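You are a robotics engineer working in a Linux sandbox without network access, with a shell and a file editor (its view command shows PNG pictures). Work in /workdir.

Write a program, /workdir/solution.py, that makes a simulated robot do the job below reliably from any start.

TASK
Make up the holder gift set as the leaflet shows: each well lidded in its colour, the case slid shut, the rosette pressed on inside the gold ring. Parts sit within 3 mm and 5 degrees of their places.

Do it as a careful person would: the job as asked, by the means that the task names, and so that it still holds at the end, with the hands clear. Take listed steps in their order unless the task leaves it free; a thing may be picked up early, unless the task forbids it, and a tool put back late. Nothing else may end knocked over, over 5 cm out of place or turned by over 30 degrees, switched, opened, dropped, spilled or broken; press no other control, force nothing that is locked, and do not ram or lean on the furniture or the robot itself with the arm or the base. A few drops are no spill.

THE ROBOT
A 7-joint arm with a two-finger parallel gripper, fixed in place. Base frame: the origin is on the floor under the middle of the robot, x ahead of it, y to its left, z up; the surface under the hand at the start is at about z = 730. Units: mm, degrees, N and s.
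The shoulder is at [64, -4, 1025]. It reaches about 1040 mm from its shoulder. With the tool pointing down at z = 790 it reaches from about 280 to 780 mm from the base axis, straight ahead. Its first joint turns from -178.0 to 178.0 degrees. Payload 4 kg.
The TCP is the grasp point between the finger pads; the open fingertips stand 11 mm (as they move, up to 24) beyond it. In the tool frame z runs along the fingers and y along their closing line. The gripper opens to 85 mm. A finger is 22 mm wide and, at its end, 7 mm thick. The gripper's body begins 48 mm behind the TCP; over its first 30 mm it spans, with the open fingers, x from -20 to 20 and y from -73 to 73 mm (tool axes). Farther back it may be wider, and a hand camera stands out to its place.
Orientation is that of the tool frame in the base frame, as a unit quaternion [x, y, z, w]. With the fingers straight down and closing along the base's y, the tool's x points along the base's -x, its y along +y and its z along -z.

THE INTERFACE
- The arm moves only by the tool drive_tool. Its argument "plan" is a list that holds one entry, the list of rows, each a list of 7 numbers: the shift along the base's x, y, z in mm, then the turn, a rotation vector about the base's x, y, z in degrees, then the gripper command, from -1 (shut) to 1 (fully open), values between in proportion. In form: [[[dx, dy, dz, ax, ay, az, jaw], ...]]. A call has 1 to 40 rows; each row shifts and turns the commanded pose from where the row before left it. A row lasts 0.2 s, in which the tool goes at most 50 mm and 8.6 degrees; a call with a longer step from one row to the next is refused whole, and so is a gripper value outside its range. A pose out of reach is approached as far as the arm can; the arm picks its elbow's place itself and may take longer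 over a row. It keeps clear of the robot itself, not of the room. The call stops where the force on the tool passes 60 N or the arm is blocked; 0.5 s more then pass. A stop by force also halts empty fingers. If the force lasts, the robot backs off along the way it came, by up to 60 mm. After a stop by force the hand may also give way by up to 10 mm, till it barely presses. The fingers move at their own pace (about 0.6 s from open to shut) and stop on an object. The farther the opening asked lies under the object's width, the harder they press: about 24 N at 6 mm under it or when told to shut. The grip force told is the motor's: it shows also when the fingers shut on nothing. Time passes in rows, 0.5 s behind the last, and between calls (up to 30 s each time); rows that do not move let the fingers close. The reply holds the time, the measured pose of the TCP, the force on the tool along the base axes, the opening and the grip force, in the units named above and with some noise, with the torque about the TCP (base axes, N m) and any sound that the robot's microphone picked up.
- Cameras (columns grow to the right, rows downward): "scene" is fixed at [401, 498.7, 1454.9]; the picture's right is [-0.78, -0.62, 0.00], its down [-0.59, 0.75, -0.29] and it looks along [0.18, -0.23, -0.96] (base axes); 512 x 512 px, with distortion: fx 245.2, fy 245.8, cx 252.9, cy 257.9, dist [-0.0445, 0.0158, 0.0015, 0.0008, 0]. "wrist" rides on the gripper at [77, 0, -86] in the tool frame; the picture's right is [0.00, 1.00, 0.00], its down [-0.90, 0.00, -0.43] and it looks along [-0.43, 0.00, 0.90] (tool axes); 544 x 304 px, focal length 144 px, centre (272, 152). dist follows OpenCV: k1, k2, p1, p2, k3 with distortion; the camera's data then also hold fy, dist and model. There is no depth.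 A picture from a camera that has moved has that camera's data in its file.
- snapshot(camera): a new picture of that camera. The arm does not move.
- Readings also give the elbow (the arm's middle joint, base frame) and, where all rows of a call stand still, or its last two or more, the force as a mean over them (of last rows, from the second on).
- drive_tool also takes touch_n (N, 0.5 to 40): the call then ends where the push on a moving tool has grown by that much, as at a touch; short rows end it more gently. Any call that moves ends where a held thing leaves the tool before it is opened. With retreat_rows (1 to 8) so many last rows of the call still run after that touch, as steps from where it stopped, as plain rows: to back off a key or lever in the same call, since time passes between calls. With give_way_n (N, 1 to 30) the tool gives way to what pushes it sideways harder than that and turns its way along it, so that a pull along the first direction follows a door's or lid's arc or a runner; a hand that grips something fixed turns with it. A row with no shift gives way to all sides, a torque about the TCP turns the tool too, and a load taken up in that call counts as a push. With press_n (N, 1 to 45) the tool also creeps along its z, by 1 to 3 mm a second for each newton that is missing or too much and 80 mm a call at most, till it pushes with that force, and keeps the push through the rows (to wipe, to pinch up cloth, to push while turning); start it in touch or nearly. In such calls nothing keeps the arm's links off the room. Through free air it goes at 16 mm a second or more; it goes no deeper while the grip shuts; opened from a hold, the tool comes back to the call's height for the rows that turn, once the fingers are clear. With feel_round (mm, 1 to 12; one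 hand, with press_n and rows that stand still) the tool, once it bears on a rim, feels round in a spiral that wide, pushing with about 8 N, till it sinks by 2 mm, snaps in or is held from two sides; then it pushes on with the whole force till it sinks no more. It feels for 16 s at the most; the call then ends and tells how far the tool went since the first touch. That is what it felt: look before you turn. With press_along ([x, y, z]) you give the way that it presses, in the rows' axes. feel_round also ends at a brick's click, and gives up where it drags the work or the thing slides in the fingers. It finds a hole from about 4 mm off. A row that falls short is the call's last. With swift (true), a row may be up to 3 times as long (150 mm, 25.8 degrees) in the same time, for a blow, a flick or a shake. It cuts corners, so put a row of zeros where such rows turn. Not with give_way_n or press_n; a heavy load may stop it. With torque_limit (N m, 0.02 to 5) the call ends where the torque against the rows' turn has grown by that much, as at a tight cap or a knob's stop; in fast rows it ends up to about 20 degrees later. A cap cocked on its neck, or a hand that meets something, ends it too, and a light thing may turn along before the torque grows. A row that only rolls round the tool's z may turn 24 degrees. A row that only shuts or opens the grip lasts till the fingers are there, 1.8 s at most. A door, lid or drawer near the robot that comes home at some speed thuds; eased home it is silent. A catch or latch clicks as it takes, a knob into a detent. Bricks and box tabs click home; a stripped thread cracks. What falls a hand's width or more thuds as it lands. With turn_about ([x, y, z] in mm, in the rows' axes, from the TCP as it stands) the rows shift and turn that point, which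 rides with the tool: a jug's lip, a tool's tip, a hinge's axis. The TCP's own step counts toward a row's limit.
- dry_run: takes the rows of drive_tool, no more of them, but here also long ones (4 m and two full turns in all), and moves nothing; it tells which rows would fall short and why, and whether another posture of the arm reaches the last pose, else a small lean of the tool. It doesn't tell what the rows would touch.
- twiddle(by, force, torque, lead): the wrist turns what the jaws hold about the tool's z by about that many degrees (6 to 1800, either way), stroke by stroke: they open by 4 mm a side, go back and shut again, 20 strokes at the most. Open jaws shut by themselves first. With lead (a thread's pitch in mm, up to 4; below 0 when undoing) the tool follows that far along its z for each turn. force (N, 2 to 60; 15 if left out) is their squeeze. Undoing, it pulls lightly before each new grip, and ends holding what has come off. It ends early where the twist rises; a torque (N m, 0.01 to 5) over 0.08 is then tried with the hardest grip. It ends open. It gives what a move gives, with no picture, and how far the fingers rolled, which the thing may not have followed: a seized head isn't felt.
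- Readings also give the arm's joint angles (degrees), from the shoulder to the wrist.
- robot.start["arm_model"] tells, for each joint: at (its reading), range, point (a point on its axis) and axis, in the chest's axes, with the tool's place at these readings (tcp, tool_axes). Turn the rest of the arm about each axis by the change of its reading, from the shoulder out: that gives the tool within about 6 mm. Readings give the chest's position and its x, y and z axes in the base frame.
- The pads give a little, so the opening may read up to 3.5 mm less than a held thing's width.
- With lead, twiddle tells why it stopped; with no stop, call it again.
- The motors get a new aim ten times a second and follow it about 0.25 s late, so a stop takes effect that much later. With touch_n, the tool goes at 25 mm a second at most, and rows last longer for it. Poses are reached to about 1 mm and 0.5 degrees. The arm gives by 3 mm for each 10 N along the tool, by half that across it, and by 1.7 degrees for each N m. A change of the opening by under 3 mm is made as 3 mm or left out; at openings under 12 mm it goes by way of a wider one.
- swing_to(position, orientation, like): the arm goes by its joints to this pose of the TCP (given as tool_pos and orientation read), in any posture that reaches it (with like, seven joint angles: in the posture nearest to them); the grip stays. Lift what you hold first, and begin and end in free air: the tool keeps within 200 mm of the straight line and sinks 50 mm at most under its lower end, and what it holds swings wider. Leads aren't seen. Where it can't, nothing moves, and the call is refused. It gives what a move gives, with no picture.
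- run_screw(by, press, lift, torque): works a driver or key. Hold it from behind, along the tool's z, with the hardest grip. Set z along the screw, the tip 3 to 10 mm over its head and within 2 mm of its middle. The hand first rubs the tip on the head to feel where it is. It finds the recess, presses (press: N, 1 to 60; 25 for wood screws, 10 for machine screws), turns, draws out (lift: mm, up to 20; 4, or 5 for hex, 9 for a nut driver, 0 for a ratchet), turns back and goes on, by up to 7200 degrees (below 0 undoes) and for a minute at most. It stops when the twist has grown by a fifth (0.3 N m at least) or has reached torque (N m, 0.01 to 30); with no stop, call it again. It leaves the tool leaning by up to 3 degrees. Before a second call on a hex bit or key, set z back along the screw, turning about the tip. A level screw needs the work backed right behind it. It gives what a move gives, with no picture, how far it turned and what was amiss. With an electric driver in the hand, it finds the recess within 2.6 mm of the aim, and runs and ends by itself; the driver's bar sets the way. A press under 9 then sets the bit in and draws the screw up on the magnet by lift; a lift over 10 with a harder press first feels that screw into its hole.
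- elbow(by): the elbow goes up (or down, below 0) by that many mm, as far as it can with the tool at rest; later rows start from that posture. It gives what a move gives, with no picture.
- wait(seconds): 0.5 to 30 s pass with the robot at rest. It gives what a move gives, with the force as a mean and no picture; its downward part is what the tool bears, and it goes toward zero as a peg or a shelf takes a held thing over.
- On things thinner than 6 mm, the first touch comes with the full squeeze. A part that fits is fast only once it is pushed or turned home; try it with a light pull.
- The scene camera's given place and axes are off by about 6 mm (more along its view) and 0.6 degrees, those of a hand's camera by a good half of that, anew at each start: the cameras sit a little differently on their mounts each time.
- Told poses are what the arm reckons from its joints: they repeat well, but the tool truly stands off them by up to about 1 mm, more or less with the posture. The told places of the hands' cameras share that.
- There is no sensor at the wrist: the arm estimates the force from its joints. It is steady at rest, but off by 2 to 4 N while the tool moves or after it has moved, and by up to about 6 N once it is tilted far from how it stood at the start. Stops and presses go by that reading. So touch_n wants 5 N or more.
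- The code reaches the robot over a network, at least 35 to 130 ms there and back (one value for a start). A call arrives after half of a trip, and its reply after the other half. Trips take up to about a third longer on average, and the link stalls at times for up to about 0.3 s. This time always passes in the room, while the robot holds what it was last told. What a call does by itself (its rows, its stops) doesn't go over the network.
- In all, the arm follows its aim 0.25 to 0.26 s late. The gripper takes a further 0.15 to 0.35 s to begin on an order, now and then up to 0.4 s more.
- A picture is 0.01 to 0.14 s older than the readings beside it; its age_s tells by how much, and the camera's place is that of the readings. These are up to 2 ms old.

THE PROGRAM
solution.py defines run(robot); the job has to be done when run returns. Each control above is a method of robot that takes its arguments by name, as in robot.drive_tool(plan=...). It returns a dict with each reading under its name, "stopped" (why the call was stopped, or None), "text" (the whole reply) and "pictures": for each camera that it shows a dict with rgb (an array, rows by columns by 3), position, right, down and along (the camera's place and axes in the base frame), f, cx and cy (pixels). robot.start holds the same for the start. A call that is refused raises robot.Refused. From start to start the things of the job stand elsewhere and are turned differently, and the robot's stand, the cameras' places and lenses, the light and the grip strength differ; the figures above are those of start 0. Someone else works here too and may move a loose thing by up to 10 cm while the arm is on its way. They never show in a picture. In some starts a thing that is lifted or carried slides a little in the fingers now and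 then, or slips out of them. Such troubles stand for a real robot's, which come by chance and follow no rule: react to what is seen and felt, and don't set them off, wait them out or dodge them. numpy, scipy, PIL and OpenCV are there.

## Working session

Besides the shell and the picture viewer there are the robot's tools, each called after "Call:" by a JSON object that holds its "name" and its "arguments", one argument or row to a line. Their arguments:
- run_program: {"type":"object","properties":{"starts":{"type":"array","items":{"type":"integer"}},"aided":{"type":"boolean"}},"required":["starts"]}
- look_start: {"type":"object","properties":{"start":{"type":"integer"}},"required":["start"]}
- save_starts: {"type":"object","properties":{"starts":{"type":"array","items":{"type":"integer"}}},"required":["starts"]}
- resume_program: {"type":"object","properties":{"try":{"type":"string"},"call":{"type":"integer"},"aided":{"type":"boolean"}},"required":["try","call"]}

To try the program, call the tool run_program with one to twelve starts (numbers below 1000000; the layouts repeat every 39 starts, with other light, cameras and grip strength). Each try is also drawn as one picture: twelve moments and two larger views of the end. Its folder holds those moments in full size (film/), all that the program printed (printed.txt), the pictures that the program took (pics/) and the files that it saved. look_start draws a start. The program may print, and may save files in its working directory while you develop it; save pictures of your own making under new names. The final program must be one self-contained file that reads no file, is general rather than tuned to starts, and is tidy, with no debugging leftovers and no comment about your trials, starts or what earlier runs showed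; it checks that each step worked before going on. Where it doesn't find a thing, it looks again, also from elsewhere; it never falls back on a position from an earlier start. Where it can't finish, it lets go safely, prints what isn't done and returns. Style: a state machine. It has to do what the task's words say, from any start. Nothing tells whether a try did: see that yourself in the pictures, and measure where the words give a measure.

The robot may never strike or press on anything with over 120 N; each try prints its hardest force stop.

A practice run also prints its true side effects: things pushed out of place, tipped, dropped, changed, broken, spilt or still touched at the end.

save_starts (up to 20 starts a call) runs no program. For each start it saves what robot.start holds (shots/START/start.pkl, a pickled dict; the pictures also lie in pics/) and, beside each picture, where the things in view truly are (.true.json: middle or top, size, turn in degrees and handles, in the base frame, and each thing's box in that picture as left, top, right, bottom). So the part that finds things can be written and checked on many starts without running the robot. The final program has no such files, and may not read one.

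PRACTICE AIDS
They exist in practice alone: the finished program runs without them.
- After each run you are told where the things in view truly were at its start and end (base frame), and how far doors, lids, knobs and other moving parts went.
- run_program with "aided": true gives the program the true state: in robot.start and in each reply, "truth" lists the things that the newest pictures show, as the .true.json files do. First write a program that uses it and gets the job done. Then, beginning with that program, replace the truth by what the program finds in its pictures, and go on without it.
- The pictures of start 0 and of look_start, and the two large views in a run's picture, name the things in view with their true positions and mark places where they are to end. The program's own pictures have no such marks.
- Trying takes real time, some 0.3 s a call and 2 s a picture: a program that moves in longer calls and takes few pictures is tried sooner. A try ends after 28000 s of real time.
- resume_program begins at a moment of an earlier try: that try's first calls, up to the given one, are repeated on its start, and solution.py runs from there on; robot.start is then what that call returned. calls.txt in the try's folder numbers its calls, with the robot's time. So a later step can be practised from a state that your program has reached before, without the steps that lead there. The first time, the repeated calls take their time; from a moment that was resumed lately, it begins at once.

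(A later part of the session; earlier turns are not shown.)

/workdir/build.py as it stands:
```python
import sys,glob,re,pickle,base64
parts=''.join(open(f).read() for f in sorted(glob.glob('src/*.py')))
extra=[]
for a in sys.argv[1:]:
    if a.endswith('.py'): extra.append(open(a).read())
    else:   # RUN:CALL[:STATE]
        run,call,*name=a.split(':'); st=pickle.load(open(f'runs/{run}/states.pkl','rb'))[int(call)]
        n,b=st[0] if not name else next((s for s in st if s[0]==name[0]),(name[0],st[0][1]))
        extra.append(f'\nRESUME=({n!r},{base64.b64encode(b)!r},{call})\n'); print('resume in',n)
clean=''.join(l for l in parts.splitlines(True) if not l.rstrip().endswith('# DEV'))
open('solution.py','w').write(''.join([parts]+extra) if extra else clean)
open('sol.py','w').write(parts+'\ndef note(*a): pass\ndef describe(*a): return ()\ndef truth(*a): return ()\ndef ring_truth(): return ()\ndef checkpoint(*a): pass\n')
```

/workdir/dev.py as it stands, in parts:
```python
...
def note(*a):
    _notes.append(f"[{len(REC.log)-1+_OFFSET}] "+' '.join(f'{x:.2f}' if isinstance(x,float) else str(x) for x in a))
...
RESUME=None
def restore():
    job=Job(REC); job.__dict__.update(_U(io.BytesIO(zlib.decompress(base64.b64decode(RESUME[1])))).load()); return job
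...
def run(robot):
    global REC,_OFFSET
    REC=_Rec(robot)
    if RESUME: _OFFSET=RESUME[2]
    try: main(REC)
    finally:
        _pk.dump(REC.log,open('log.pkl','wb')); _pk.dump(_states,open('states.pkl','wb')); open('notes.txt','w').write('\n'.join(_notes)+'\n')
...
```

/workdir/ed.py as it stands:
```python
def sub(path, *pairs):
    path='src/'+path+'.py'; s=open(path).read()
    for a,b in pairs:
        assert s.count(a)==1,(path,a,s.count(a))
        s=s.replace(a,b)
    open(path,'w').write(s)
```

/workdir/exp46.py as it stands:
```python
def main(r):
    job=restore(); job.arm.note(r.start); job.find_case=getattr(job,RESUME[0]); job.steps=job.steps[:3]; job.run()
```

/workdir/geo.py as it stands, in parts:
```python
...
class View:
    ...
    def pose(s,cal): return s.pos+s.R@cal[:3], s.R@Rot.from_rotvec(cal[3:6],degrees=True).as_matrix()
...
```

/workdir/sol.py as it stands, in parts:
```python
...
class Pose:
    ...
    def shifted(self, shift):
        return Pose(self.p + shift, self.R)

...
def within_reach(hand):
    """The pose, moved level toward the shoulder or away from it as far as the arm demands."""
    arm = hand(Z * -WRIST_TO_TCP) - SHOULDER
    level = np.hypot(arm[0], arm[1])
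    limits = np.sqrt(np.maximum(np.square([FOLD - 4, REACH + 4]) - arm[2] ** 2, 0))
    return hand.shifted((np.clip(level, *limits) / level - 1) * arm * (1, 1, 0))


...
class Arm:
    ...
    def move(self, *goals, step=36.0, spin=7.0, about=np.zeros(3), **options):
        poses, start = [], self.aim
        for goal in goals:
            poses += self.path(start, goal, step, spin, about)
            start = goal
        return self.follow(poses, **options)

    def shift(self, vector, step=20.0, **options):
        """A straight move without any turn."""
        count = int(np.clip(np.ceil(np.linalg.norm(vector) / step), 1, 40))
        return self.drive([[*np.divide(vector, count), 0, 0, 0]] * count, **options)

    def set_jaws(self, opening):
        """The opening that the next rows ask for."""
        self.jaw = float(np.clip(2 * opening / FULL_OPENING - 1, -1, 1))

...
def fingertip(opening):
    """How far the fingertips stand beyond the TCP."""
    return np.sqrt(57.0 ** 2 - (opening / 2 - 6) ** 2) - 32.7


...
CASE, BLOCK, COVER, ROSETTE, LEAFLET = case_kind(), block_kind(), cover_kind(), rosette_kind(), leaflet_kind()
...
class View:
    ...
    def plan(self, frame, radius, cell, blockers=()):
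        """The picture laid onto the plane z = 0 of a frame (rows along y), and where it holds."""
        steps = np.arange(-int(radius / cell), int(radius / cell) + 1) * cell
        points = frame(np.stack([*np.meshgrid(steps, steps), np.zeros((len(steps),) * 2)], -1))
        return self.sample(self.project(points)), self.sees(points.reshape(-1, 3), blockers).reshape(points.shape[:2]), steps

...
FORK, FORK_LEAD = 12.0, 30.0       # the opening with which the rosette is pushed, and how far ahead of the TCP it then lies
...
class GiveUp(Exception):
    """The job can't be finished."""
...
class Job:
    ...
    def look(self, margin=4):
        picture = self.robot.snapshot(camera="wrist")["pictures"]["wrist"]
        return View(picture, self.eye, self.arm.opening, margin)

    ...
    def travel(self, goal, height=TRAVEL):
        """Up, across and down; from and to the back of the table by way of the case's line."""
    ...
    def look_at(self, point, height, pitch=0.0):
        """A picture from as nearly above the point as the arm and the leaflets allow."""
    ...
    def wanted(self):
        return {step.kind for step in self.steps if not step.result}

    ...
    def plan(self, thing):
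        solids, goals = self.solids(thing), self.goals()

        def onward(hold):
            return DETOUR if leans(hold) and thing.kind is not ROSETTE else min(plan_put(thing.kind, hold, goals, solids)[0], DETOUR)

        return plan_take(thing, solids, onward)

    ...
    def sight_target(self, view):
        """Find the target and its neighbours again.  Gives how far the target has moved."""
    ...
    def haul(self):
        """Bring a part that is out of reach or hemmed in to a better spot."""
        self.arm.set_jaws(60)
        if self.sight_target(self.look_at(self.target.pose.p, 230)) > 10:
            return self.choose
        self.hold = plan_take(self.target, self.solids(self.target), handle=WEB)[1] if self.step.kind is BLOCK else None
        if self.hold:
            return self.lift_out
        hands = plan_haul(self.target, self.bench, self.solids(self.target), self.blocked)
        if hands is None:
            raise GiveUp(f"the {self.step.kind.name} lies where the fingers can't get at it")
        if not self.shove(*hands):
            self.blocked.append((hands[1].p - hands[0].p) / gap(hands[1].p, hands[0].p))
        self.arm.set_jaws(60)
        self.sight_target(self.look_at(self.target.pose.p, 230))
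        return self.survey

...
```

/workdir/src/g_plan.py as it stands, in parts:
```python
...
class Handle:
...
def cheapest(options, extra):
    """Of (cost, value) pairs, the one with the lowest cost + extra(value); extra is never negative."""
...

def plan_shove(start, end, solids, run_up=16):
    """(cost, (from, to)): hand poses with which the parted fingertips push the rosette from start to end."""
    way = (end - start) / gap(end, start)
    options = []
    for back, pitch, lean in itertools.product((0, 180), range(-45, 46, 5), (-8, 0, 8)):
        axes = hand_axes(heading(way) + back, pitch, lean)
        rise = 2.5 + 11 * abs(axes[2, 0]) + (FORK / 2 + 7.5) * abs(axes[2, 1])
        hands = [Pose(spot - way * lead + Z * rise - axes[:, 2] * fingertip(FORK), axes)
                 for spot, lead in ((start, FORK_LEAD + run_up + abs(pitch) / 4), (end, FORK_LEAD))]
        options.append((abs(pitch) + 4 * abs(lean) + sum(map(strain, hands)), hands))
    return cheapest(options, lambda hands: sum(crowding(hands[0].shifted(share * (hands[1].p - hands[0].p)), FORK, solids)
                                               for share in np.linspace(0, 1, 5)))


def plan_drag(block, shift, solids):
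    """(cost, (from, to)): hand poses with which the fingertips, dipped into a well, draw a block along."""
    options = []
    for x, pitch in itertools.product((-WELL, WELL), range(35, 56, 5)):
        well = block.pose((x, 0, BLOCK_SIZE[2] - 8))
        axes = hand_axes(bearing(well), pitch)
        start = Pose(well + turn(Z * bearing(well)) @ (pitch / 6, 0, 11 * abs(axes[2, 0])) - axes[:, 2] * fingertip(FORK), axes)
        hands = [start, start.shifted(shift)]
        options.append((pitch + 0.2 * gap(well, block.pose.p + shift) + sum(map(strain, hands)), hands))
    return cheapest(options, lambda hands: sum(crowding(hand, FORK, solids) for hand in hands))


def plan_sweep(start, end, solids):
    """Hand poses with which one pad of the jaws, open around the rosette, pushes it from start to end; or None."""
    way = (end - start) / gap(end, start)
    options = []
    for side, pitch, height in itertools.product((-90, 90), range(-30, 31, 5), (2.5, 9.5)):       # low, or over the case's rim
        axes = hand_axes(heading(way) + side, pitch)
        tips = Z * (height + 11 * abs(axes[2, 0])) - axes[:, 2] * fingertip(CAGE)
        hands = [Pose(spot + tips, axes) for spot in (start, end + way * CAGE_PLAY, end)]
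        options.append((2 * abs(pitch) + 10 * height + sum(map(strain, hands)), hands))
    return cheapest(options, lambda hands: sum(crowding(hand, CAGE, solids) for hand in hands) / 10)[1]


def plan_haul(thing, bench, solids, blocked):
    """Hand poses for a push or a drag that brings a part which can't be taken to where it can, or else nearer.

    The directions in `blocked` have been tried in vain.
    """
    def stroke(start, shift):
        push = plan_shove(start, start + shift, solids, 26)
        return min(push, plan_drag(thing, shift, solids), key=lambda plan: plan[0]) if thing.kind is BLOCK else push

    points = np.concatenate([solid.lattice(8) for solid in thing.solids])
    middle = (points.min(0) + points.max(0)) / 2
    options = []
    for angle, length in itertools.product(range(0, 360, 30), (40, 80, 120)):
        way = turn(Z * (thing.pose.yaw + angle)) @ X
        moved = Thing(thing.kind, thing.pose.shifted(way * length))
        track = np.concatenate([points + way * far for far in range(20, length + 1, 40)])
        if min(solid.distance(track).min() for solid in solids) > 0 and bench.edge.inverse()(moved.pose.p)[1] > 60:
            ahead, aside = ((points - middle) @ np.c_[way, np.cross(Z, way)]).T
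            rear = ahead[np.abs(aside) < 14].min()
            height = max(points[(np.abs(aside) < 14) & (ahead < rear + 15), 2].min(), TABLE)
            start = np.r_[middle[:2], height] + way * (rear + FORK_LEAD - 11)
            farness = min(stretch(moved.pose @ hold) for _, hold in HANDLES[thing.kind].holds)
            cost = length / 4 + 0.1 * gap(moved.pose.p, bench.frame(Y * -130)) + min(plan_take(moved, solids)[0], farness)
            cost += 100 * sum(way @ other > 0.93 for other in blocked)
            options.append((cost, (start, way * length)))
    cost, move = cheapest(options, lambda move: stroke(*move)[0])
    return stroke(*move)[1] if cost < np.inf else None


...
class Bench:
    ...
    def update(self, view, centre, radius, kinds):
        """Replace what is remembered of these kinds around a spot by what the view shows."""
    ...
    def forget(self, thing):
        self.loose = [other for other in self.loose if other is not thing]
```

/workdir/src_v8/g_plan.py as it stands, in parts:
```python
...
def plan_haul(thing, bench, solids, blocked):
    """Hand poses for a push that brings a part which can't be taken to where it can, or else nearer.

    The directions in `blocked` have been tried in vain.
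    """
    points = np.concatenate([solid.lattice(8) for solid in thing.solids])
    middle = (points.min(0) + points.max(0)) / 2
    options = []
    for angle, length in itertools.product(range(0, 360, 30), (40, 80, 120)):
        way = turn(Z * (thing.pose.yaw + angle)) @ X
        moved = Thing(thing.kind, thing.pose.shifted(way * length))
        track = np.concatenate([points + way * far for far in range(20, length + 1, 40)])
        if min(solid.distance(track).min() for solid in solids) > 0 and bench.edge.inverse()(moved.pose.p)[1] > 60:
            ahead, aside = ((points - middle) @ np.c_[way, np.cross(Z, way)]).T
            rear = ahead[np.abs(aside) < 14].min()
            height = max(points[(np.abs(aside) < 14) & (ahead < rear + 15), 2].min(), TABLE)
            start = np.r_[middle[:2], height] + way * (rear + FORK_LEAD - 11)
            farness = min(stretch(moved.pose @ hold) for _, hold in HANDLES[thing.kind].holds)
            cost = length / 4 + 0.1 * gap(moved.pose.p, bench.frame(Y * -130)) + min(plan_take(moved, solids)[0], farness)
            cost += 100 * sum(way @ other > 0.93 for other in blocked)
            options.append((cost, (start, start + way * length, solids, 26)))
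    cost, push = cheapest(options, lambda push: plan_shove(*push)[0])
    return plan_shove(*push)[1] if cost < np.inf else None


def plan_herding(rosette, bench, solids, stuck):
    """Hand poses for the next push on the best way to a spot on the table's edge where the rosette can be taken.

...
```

```bash
cd /workdir && cat > exp47.py <<'E'
def main(r):
    job=restore(); job.arm.note(r.start); arm=job.arm
    def shove(start,end):
        arm.set_jaws(FORK)
        job.travel(within_reach(start.shifted(Z * 32)), start.p[2] + 75)
        arm.move(start, step=5, touch_n=5)
        for k in range(8):
            job.look(); t=[x for x in REC.log[-1][2]['truth'] if 'block' in x['name'] and x['centre'][1]>560]
            tip=arm.pose(Z*fingertip(FORK))
            note(k,'tip',tip,'open',arm.opening,arm.force,[(np.round(x['centre'],1).tolist(),x['yaw'],x['tilt']) for x in t])
            arm.shift((end.p-start.p)/12,5,touch_n=15)
        raise GiveUp('test')
    job.shove=shove
    job.find_case=getattr(job,RESUME[0]); job.steps=job.steps[:3]; job.run()
E
python3 build.py dev.py 117_start9027:55:choose exp47.py
```

```text
resume in choose
```

Call:
{"name": "resume_program", "arguments": {
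  "try": "116_start9027",
  "call": 43,
  "aided": true
}}

```text
start 9027: the program ran to its end; ended at 113 s after 23 calls; force stops 0; side effects: none; picture: runs/119_start9027/film.png
truly, at the start (base frame, mm): waxed holder block middle [590.0, 610.0, 746.0], turned -29.0 degrees; waxed holder block middle [425.0, 537.0, 746.0], turned 76.0 degrees; waxed holder block middle [392.0, 255.0, 746.0], turned -35.0 degrees; knobbed lid middle [489.0, 168.0, 743.0], turned -40.0 degrees; knobbed lid middle [351.0, 346.0, 743.0], turned -73.0 degrees; knobbed lid middle [561.0, 63.0, 743.0], turned -36.0 degrees; knobbed lid middle [500.0, 459.0, 743.0], turned -70.0 degrees; knobbed lid middle [589.0, 208.0, 743.0], turned -25.0 degrees; knobbed lid middle [618.0, 118.0, 743.0], turned 106.0 degrees; sliding fretwork lid middle [757.0, 55.0, 747.0], turned 64.0 degrees; stick-on rosette middle [342.0, 581.0, 740.0], turned -25.0 degrees; presentation case middle [631.0, 320.0, 766.0], turned -45.0 degrees
truly, at the end (base frame, mm): waxed holder block middle [625.0, 673.0, 746.0], turned -27.0 degrees; waxed holder block middle [583.0, 369.0, 752.0], turned 45.0 degrees; knobbed lid middle [351.0, 346.0, 743.0], turned -73.0 degrees; knobbed lid middle [561.0, 63.0, 743.0], turned -36.0 degrees; knobbed lid middle [589.0, 208.0, 743.0], turned -25.0 degrees; knobbed lid middle [618.0, 118.0, 743.0], turned 106.0 degrees; sliding fretwork lid middle [757.0, 55.0, 747.0], turned 64.0 degrees; stick-on rosette middle [342.0, 581.0, 740.0], turned -25.0 degrees; leaflet middle [822.0, 407.0, 863.0], turned -49.0 degrees; presentation case middle [631.0, 320.0, 766.0], turned -45.0 degrees; wooden collar middle [206.0, 519.0, 754.0], turned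 -49.0 degrees
Stopped: test
Not done: block in pocket 2
Not done: block in pocket 3
```

```bash
cd /workdir && cut -c1-190 runs/119_start9027/notes.txt | tail -14; python3 - <<'E'
import glob,cv2,numpy as np
f=sorted(glob.glob('/workdir/runs/119_start9027/pics/*_wrist.png'))[-8:]
ims=[cv2.resize(cv2.imread(x)[130:304,172:372],(400,348),interpolation=cv2.INTER_CUBIC) for x in f]
cv2.imwrite('/workdir/tmp.png',np.vstack([np.hstack(ims[:3]),np.hstack(ims[3:6])]))
E
```

```text
[57]   seen block 0.99 [-260.3  267.6    0. ] ERR [-1.2  0.4  0.3] yaw 0.6 tilt 0
[57] == choose
[57] == approach
[57] == haul
[59]   seen block 0.99 [-259.3  267.6    0. ] ERR [-0.2  0.4  0.3] yaw 0.3 tilt 0
[62] 0 tip [621.8 707.1 762. ] open 12.20 [-2.4 -2.1 -1.3] [([636.0, 692.0, 746.0], -29.0, 0)]
[64] 1 tip [616.8 698.7 762.5] open 12.20 [-0.7 -1.4  0.9] [([635.0, 689.0, 746.0], -28.0, 0)]
[66] 2 tip [611.2 691.1 762.6] open 12.20 [-0.9  0.8  2. ] [([629.0, 682.0, 747.0], -27.0, 1)]
[68] 3 tip [606.4 682.2 764. ] open 12.20 [-0.2 -1.1  3.9] [([626.0, 677.0, 752.0], -27.0, 16)]
[70] 4 tip [601.1 672.1 762.2] open 11.50 [-1.9 -2.9  1.9] [([622.0, 669.0, 756.0], -27.0, 35)]
[72] 5 tip [596.9 663.9 762.2] open 12.20 [-2.3 -1.1 -1.2] [([620.0, 663.0, 757.0], -27.0, 44)]
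[74] 6 tip [592.4 654.8 761.8] open 12.20 [-2.9 -0.7 -0.7] [([618.0, 659.0, 758.0], -27.0, 53)]
[76] 7 tip [587.6 646.8 761.9] open 12.20 [-1.2 -2.2 -1.4] [([625.0, 673.0, 746.0], -27.0, 0)]
[77] == finish
```

View /workdir/tmp.png

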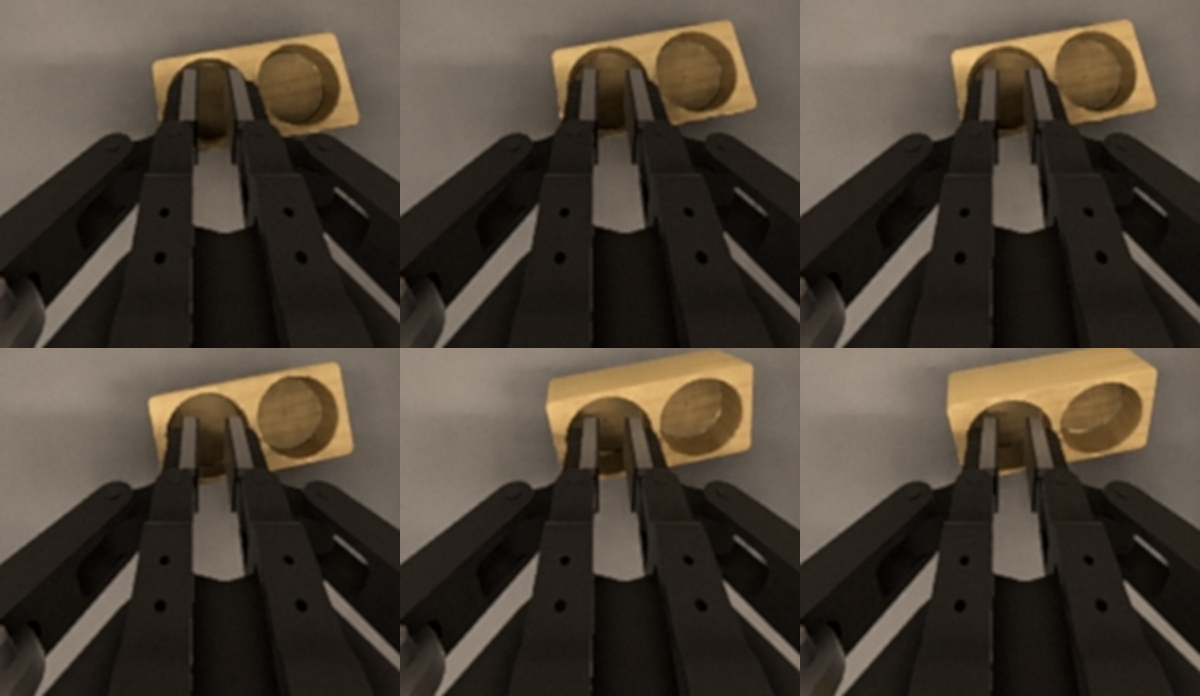

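```bash
cd /workdir && python3 - <<'E'
import re
s=open('src/g_plan.py').read()
a=s.index('def plan_drag('); b=s.index('def plan_sweep(')
open('src/g_plan.py','w').write(s[:a]+s[b:])
from ed import sub
sub('g_plan',
('''def plan_shove(start, end, solids, run_up=16):
    """(cost, (from, to)): hand poses with which the parted fingertips push the rosette from start to end."""
''','''def plan_shove(start, end, solids, run_up=16, backs=(0, 180), pitches=range(-45, 46, 5)):
    """(cost, (from, to)): hand poses with which the parted fingertips push a rosette, or its like, from start to end."""
'''),
('''itertools.product((0, 180), range(-45, 46, 5), (-8, 0, 8)):''','''itertools.product(backs, pitches, (-8, 0, 8)):'''),
('''for a push or a drag that brings''','''for a push that brings'''),
('''    def stroke(start, shift):
        push = plan_shove(start, start + shift, solids, 26)
        return min(push, plan_drag(thing, shift, solids), key=lambda plan: plan[0]) if thing.kind is BLOCK else push

''',''),
('''            options.append((cost, (start, way * length)))
    cost, move = cheapest(options, lambda move: stroke(*move)[0])
    return stroke(*move)[1] if cost < np.inf else None
''','''            options.append((cost, (start, start + way * length, solids, 26)))
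            if thing.kind is BLOCK:       # the hand reaches farthest if it only hooks the block's upper edge
                hook = start + Z * 20
                options.append((cost + 20, (hook, hook + way * length, solids, 4, [180], range(40, 56, 5))))
    cost, push = cheapest(options, lambda push: plan_shove(*push)[0])
    return plan_shove(*push)[1] if cost < np.inf else None
'''))
sub('h_job',
('''        self.sight_target(self.look_at(self.target.pose.p, 230))
        return self.survey
''','''        view = self.look_at(self.target.pose.p, 230)
        self.bench.forget(self.target)
        self.bench.update(view, self.target.pose.p, 220, self.wanted())
        return self.survey
'''))
E
python3 build.py dev.py 117_start9027:55:choose exp46.py
```

```text
resume in choose
```

Call:
{"name": "resume_program", "arguments": {
  "try": "116_start9027",
  "call": 43,
  "aided": true
}}

```text
start 9027: the program ran to its end; ended at 225 s after 73 calls; force stops 0; side effects: none; picture: runs/120_start9027/film.png
truly, at the start (base frame, mm): waxed holder block middle [590.0, 610.0, 746.0], turned -29.0 degrees; waxed holder block middle [425.0, 537.0, 746.0], turned 76.0 degrees; waxed holder block middle [392.0, 255.0, 746.0], turned -35.0 degrees; knobbed lid middle [489.0, 168.0, 743.0], turned -40.0 degrees; knobbed lid middle [351.0, 346.0, 743.0], turned -73.0 degrees; knobbed lid middle [561.0, 63.0, 743.0], turned -36.0 degrees; knobbed lid middle [500.0, 459.0, 743.0], turned -70.0 degrees; knobbed lid middle [589.0, 208.0, 743.0], turned -25.0 degrees; knobbed lid middle [618.0, 118.0, 743.0], turned 106.0 degrees; sliding fretwork lid middle [757.0, 55.0, 747.0], turned 64.0 degrees; stick-on rosette middle [342.0, 581.0,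 740.0], turned -25.0 degrees; presentation case middle [631.0, 320.0, 766.0], turned -45.0 degrees
truly, at the end (base frame, mm): waxed holder block middle [632.0, 320.0, 752.0], turned 45.0 degrees; waxed holder block middle [583.0, 369.0, 752.0], turned 45.0 degrees; waxed holder block middle [681.0, 271.0, 752.0], turned 45.0 degrees; knobbed lid middle [489.0, 168.0, 743.0], turned -40.0 degrees; knobbed lid middle [351.0, 346.0, 743.0], turned -73.0 degrees; knobbed lid middle [561.0, 63.0, 743.0], turned -36.0 degrees; knobbed lid middle [500.0, 459.0, 743.0], turned -70.0 degrees; knobbed lid middle [589.0, 208.0, 743.0], turned -25.0 degrees; knobbed lid middle [618.0, 118.0, 743.0], turned 106.0 degrees; sliding fretwork lid middle [757.0, 55.0, 747.0], turned 64.0 degrees; stick-on rosette middle [342.0, 581.0, 740.0], turned -25.0 degrees; presentation case middle [631.0, 320.0, 766.0], turned -45.0 degrees; leaflet middle [822.0, 407.0, 863.0], turned -49.0 degrees
```

```bash
cd /workdir && cut -c1-150 runs/120_start9027/notes.txt | grep -v "held\|case \|touch\|down\|grip" | head -40
```

```text
[55] == choose
[55] == approach
[56] block in pocket 2 cost 487.85 tip 20.00 lean -20.00 roll -77.40
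[57]   seen block 1.00 [-260.5  267.4    0. ] ERR [-1.3  0.2  0.3] yaw 0.6 tilt 0
[57] == choose
[57] == approach
[57] == haul
[59]   seen block 1.00 [-259.5  267.3    0. ] ERR [-0.4  0.1  0.3] yaw 0.4 tilt 0
[59]   push [  38.2 -131.     0. ] tip 50.00
[62]   pushed [0.3 0.3 1.2] [-0.9 -1.7  1. ]
[66] == survey
[72] edge -273.00 [('green lid', 49.0, -110.0), ('red lid', 133.0, -153.0), ('cover', 277.0, -104.0), ('red lid', 9.0, -208.0), ('yellow lid', -216.0,
[72] == choose
[72] == approach
[73] block in pocket 2 cost 461.18 tip 11.17 lean -9.96 roll -77.93
[74]   seen block 1.00 [-223.5  143.9    0. ] ERR [ 0.5 -1.6  0.3] yaw 0.0 tilt 0
[74] == grasp
[77] == carry
[79] == rest
[79]   rest at [-300.   40.    0.] -90.00
[85] == choose
[85] == approach
[86] block in pocket 2 cost 3.36 tip 0.00 lean 0.00 roll -10.11
[87]   seen block 1.00 [-299.8   39.7    0. ] ERR [ 0.  -0.6  0.3] yaw 0.0 tilt 0
[87] == grasp
[90] == carry
[93] == seat
[99] == inspect
[103]   result 0.96 [0.  0.2 0.6] [ 0.6  0.1 -0.1] ERR [-0.6 -0.8  1.2] yaw -0.0 tilt 0
[103] == choose
[103] == hunt
[109] == choose
[109] == approach
[110] block in pocket 3 cost 11.99 tip 0.00 lean 0.00 roll -72.30
[111]   seen block 1.00 [-123.2 -215.5    0. ] ERR [ 0.4 -1.   0.3] yaw 0.2 tilt 0
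[111] == grasp
[114] == carry
[117] == seat
[123] == inspect
[127]   result 1.00 [-0.2  0.1  0.7] [0.3 0.2 0.3] ERR [ 0.2 -0.8  1.3] yaw 0.4 tilt 0
```

```bash
cd /workdir && python3 build.py dev.py 117_start9027:648:nudge
```

```text
resume in nudge
```

Call:
{"name": "resume_program", "arguments": {
  "try": "117_start9027",
  "call": 648,
  "aided": true
}}

```text
start 9027: the program ran to its end; ended at 1220 s after 86 calls; force stops 0; side effects: none; picture: runs/121_start9027/film.png
truly, at the start (base frame, mm): waxed holder block middle [590.0, 610.0, 746.0], turned -29.0 degrees; waxed holder block middle [425.0, 537.0, 746.0], turned 76.0 degrees; waxed holder block middle [392.0, 255.0, 746.0], turned -35.0 degrees; knobbed lid middle [489.0, 168.0, 743.0], turned -40.0 degrees; knobbed lid middle [351.0, 346.0, 743.0], turned -73.0 degrees; knobbed lid middle [561.0, 63.0, 743.0], turned -36.0 degrees; knobbed lid middle [500.0, 459.0, 743.0], turned -70.0 degrees; knobbed lid middle [589.0, 208.0, 743.0], turned -25.0 degrees; knobbed lid middle [618.0, 118.0, 743.0], turned 106.0 degrees; sliding fretwork lid middle [757.0, 55.0, 747.0], turned 64.0 degrees; stick-on rosette middle [342.0, 581.0, 740.0], turned -25.0 degrees; presentation case middle [631.0, 320.0, 766.0], turned -45.0 degrees
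truly, at the end (base frame, mm): waxed holder block middle [580.0, 369.0, 752.0], turned 45.0 degrees; waxed holder block middle [679.0, 271.0, 752.0], turned 45.0 degrees; knobbed lid middle [663.0, 257.0, 775.0], turned -26.0 degrees; knobbed lid middle [564.0, 355.0, 775.0], turned -93.0 degrees; knobbed lid middle [694.0, 287.0, 775.0], turned -10.0 degrees; knobbed lid middle [596.0, 385.0, 775.0], turned 120.0 degrees; sliding fretwork lid middle [633.0, 318.0, 802.0], turned -45.0 degrees; stick-on rosette middle [628.0, 321.0, 806.0], turned -20.0 degrees; presentation case middle [630.0, 320.0, 766.0], turned -45.0 degrees; leaflet middle [822.0, 407.0, 863.0], turned -49.0 degrees
```

```bash
cd /workdir && cut -c1-150 runs/121_start9027/notes.txt | grep -v "case \|density\|result" | head -60
```

```text
[648] == nudge
[651]   swept True [-1.4 -0.5  0.1] [-0.1 -1.1  0.2] TRUE [-8.1  7.1]
[656]   swept True [0.3 0.1 0.1] [-1.1 -2.5 -1.1] TRUE [-1.1 -2.8]
[658] == check_top
[660] == reach_lip
[662] == shut
[664]   home [-8.7 -2.4 68.6] [ 4.  -5.3 -1.4]
[666] == check_top
[668]   ring [-3. -2.  0.] False ERR [ 0.4 -0.5  0.3] yaw -21.8 tilt 0 TRUE [-2.5 -2.8]
[668] == nudge
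[671]   swept True [-0.2 -0.2 -0.1] [-0.9 -2.1 -2.1] TRUE [-3.2 12. ]
[676]   swept True [-0.2  0.1 -0.4] [-0.4 -1.3  0.5] TRUE [ 2.5 -2.1]
[678] == check_top
[680]   ring [ 3.  -1.5  0. ] False ERR [ 0.6 -0.4  0.7] yaw 18.2 tilt 0 TRUE [ 2.5 -2.1]
[680] == nudge
[683]   swept True [-0.7  0.7  0.1] [-0.3 -2.7  0.4] TRUE [3.2 8.5]
[688]   swept True [ 0.4  0.  -0.2] [ 0.8 -1.1 -0.6] TRUE [-2.5 -7.1]
[690] == check_top
[692]   ring [-2.5 -5.5  0. ] False ERR [1.1 0.5 0.5] yaw -16.8 tilt 0 TRUE [-2.5 -7.1]
[692] == nudge
[695]   swept True [-0.7 -0.4 -0.6] [-0.7 -2.8  0.4] TRUE [-3.9 11.3]
[700]   swept True [-0.6  1.4  0.6] [-0.1  3.   0.3] TRUE [1.1 2.1]
[702] == check_top
[704]   ring [0.5 3.5 0. ] False ERR [0.3 0.2 0.7] yaw 18.2 tilt 0 TRUE [1.1 2.1]
[704] == nudge
[707]   swept True [ 0.5 -0.6 -0.3] [ 0.5 -1.5  0.1] TRUE [ -0.3 -13.4]
[712]   swept True [-0.2 -0.9 -0.1] [-0.3 -4.5  0. ] TRUE [-1.1 -1.4]
[714] == check_top
[716]   ring [-0.5  0.   0. ] False ERR [1.2 0.2 0.8] yaw 20.1 tilt 0 TRUE [-1.8 -2.1]
[716] == press
[719]   pressed [ 0.5  1.  -0.7] [-6.5 -3.8 18. ]
[723]   clings? [-0.5 -0.5  0. ] TRUE [-1.1 -1.4]
[723] == check_top
[725] == reach_lip
[727] == shut
[729]   home [-8.4 -0.6 67.3] [ 4.4 -3.6 -0.9]
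[731] == check_top
[733]   ring [-0.5 -0.5  0. ] True ERR [0.1 0.3 1.5] yaw 19.9 tilt 0 TRUE [-1.1 -1.4]
[733] == choose
[733] == finish
```

```bash
cd /workdir && python3 build.py && cp solution.py final_v5.py && (python3 -m pyflakes solution.py 2>&1 | head); grep -c "" solution.py; grep -n "DEV\|note(\|truth\|pickle\|open(" solution.py | grep -v "self.note\|def note" | head; awk 'length>140' solution.py | wc -l; diff final_v4.py final_v5.py | cut -c1-160
```

```text
python3.13: No module named pyflakes
2191
2
1199,1200c1199,1200
< def plan_shove(start, end, solids, run_up=16):
<     """(cost, (from, to)): hand poses with which the parted fingertips push the rosette from start to end."""
---
> def plan_shove(start, end, solids, run_up=16, backs=(0, 180), pitches=range(-45, 46, 5)):
>     """(cost, (from, to)): hand poses with which the parted fingertips push a rosette, or its like, from start to end."""
1203c1203
<     for back, pitch, lean in itertools.product((0, 180), range(-45, 46, 5), (-8, 0, 8)):
---
>     for back, pitch, lean in itertools.product(backs, pitches, (-8, 0, 8)):
1217c1217
<     for side, pitch in itertools.product((-90, 90), range(-30, 31, 5)):
---
>     for side, pitch, height in itertools.product((-90, 90), range(-30, 31, 5), (2.5, 9.5)):       # low, or over the case's rim
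1219c1219
<         tips = Z * (2.5 + 11 * abs(axes[2, 0])) - axes[:, 2] * fingertip(CAGE)
---
>         tips = Z * (height + 11 * abs(axes[2, 0])) - axes[:, 2] * fingertip(CAGE)
1221c1221
<         options.append((2 * abs(pitch) + sum(map(strain, hands)), hands))
---
>         options.append((2 * abs(pitch) + 10 * height + sum(map(strain, hands)), hands))
1245a1246,1248
>             if thing.kind is BLOCK:       # the hand reaches farthest if it only hooks the block's upper edge
>                 hook = start + Z * 20
>                 options.append((cost + 20, (hook, hook + way * length, solids, 4, [180], range(40, 56, 5))))
1382c1385,1386
< LOOKOUTS = ((280, -110), (0, -110), (-280, -110), (-220, 40), (0, 50), (220, 40), (-400, -60), (400, -60), (-150, -200), (120, -200))
---
> LOOKOUTS = ((280, -110), (0, -110), (-280, -110), (-220, 40), (0, 50), (220, 40), (-400, -60), (400, -60),
>             (-150, -200), (120, -200), (-300, 140), (300, 140))
1720c1724
<         """Push a part that is out of reach or hemmed in to a better spot."""
---
>         """Bring a part that is out of reach or hemmed in to a better spot."""
1731a1736,1737
>         self.arm.set_jaws(60)
>         view = self.look_at(self.target.pose.p, 230)
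1732a1739
>         self.bench.update(view, self.target.pose.p, 220, self.wanted())
```

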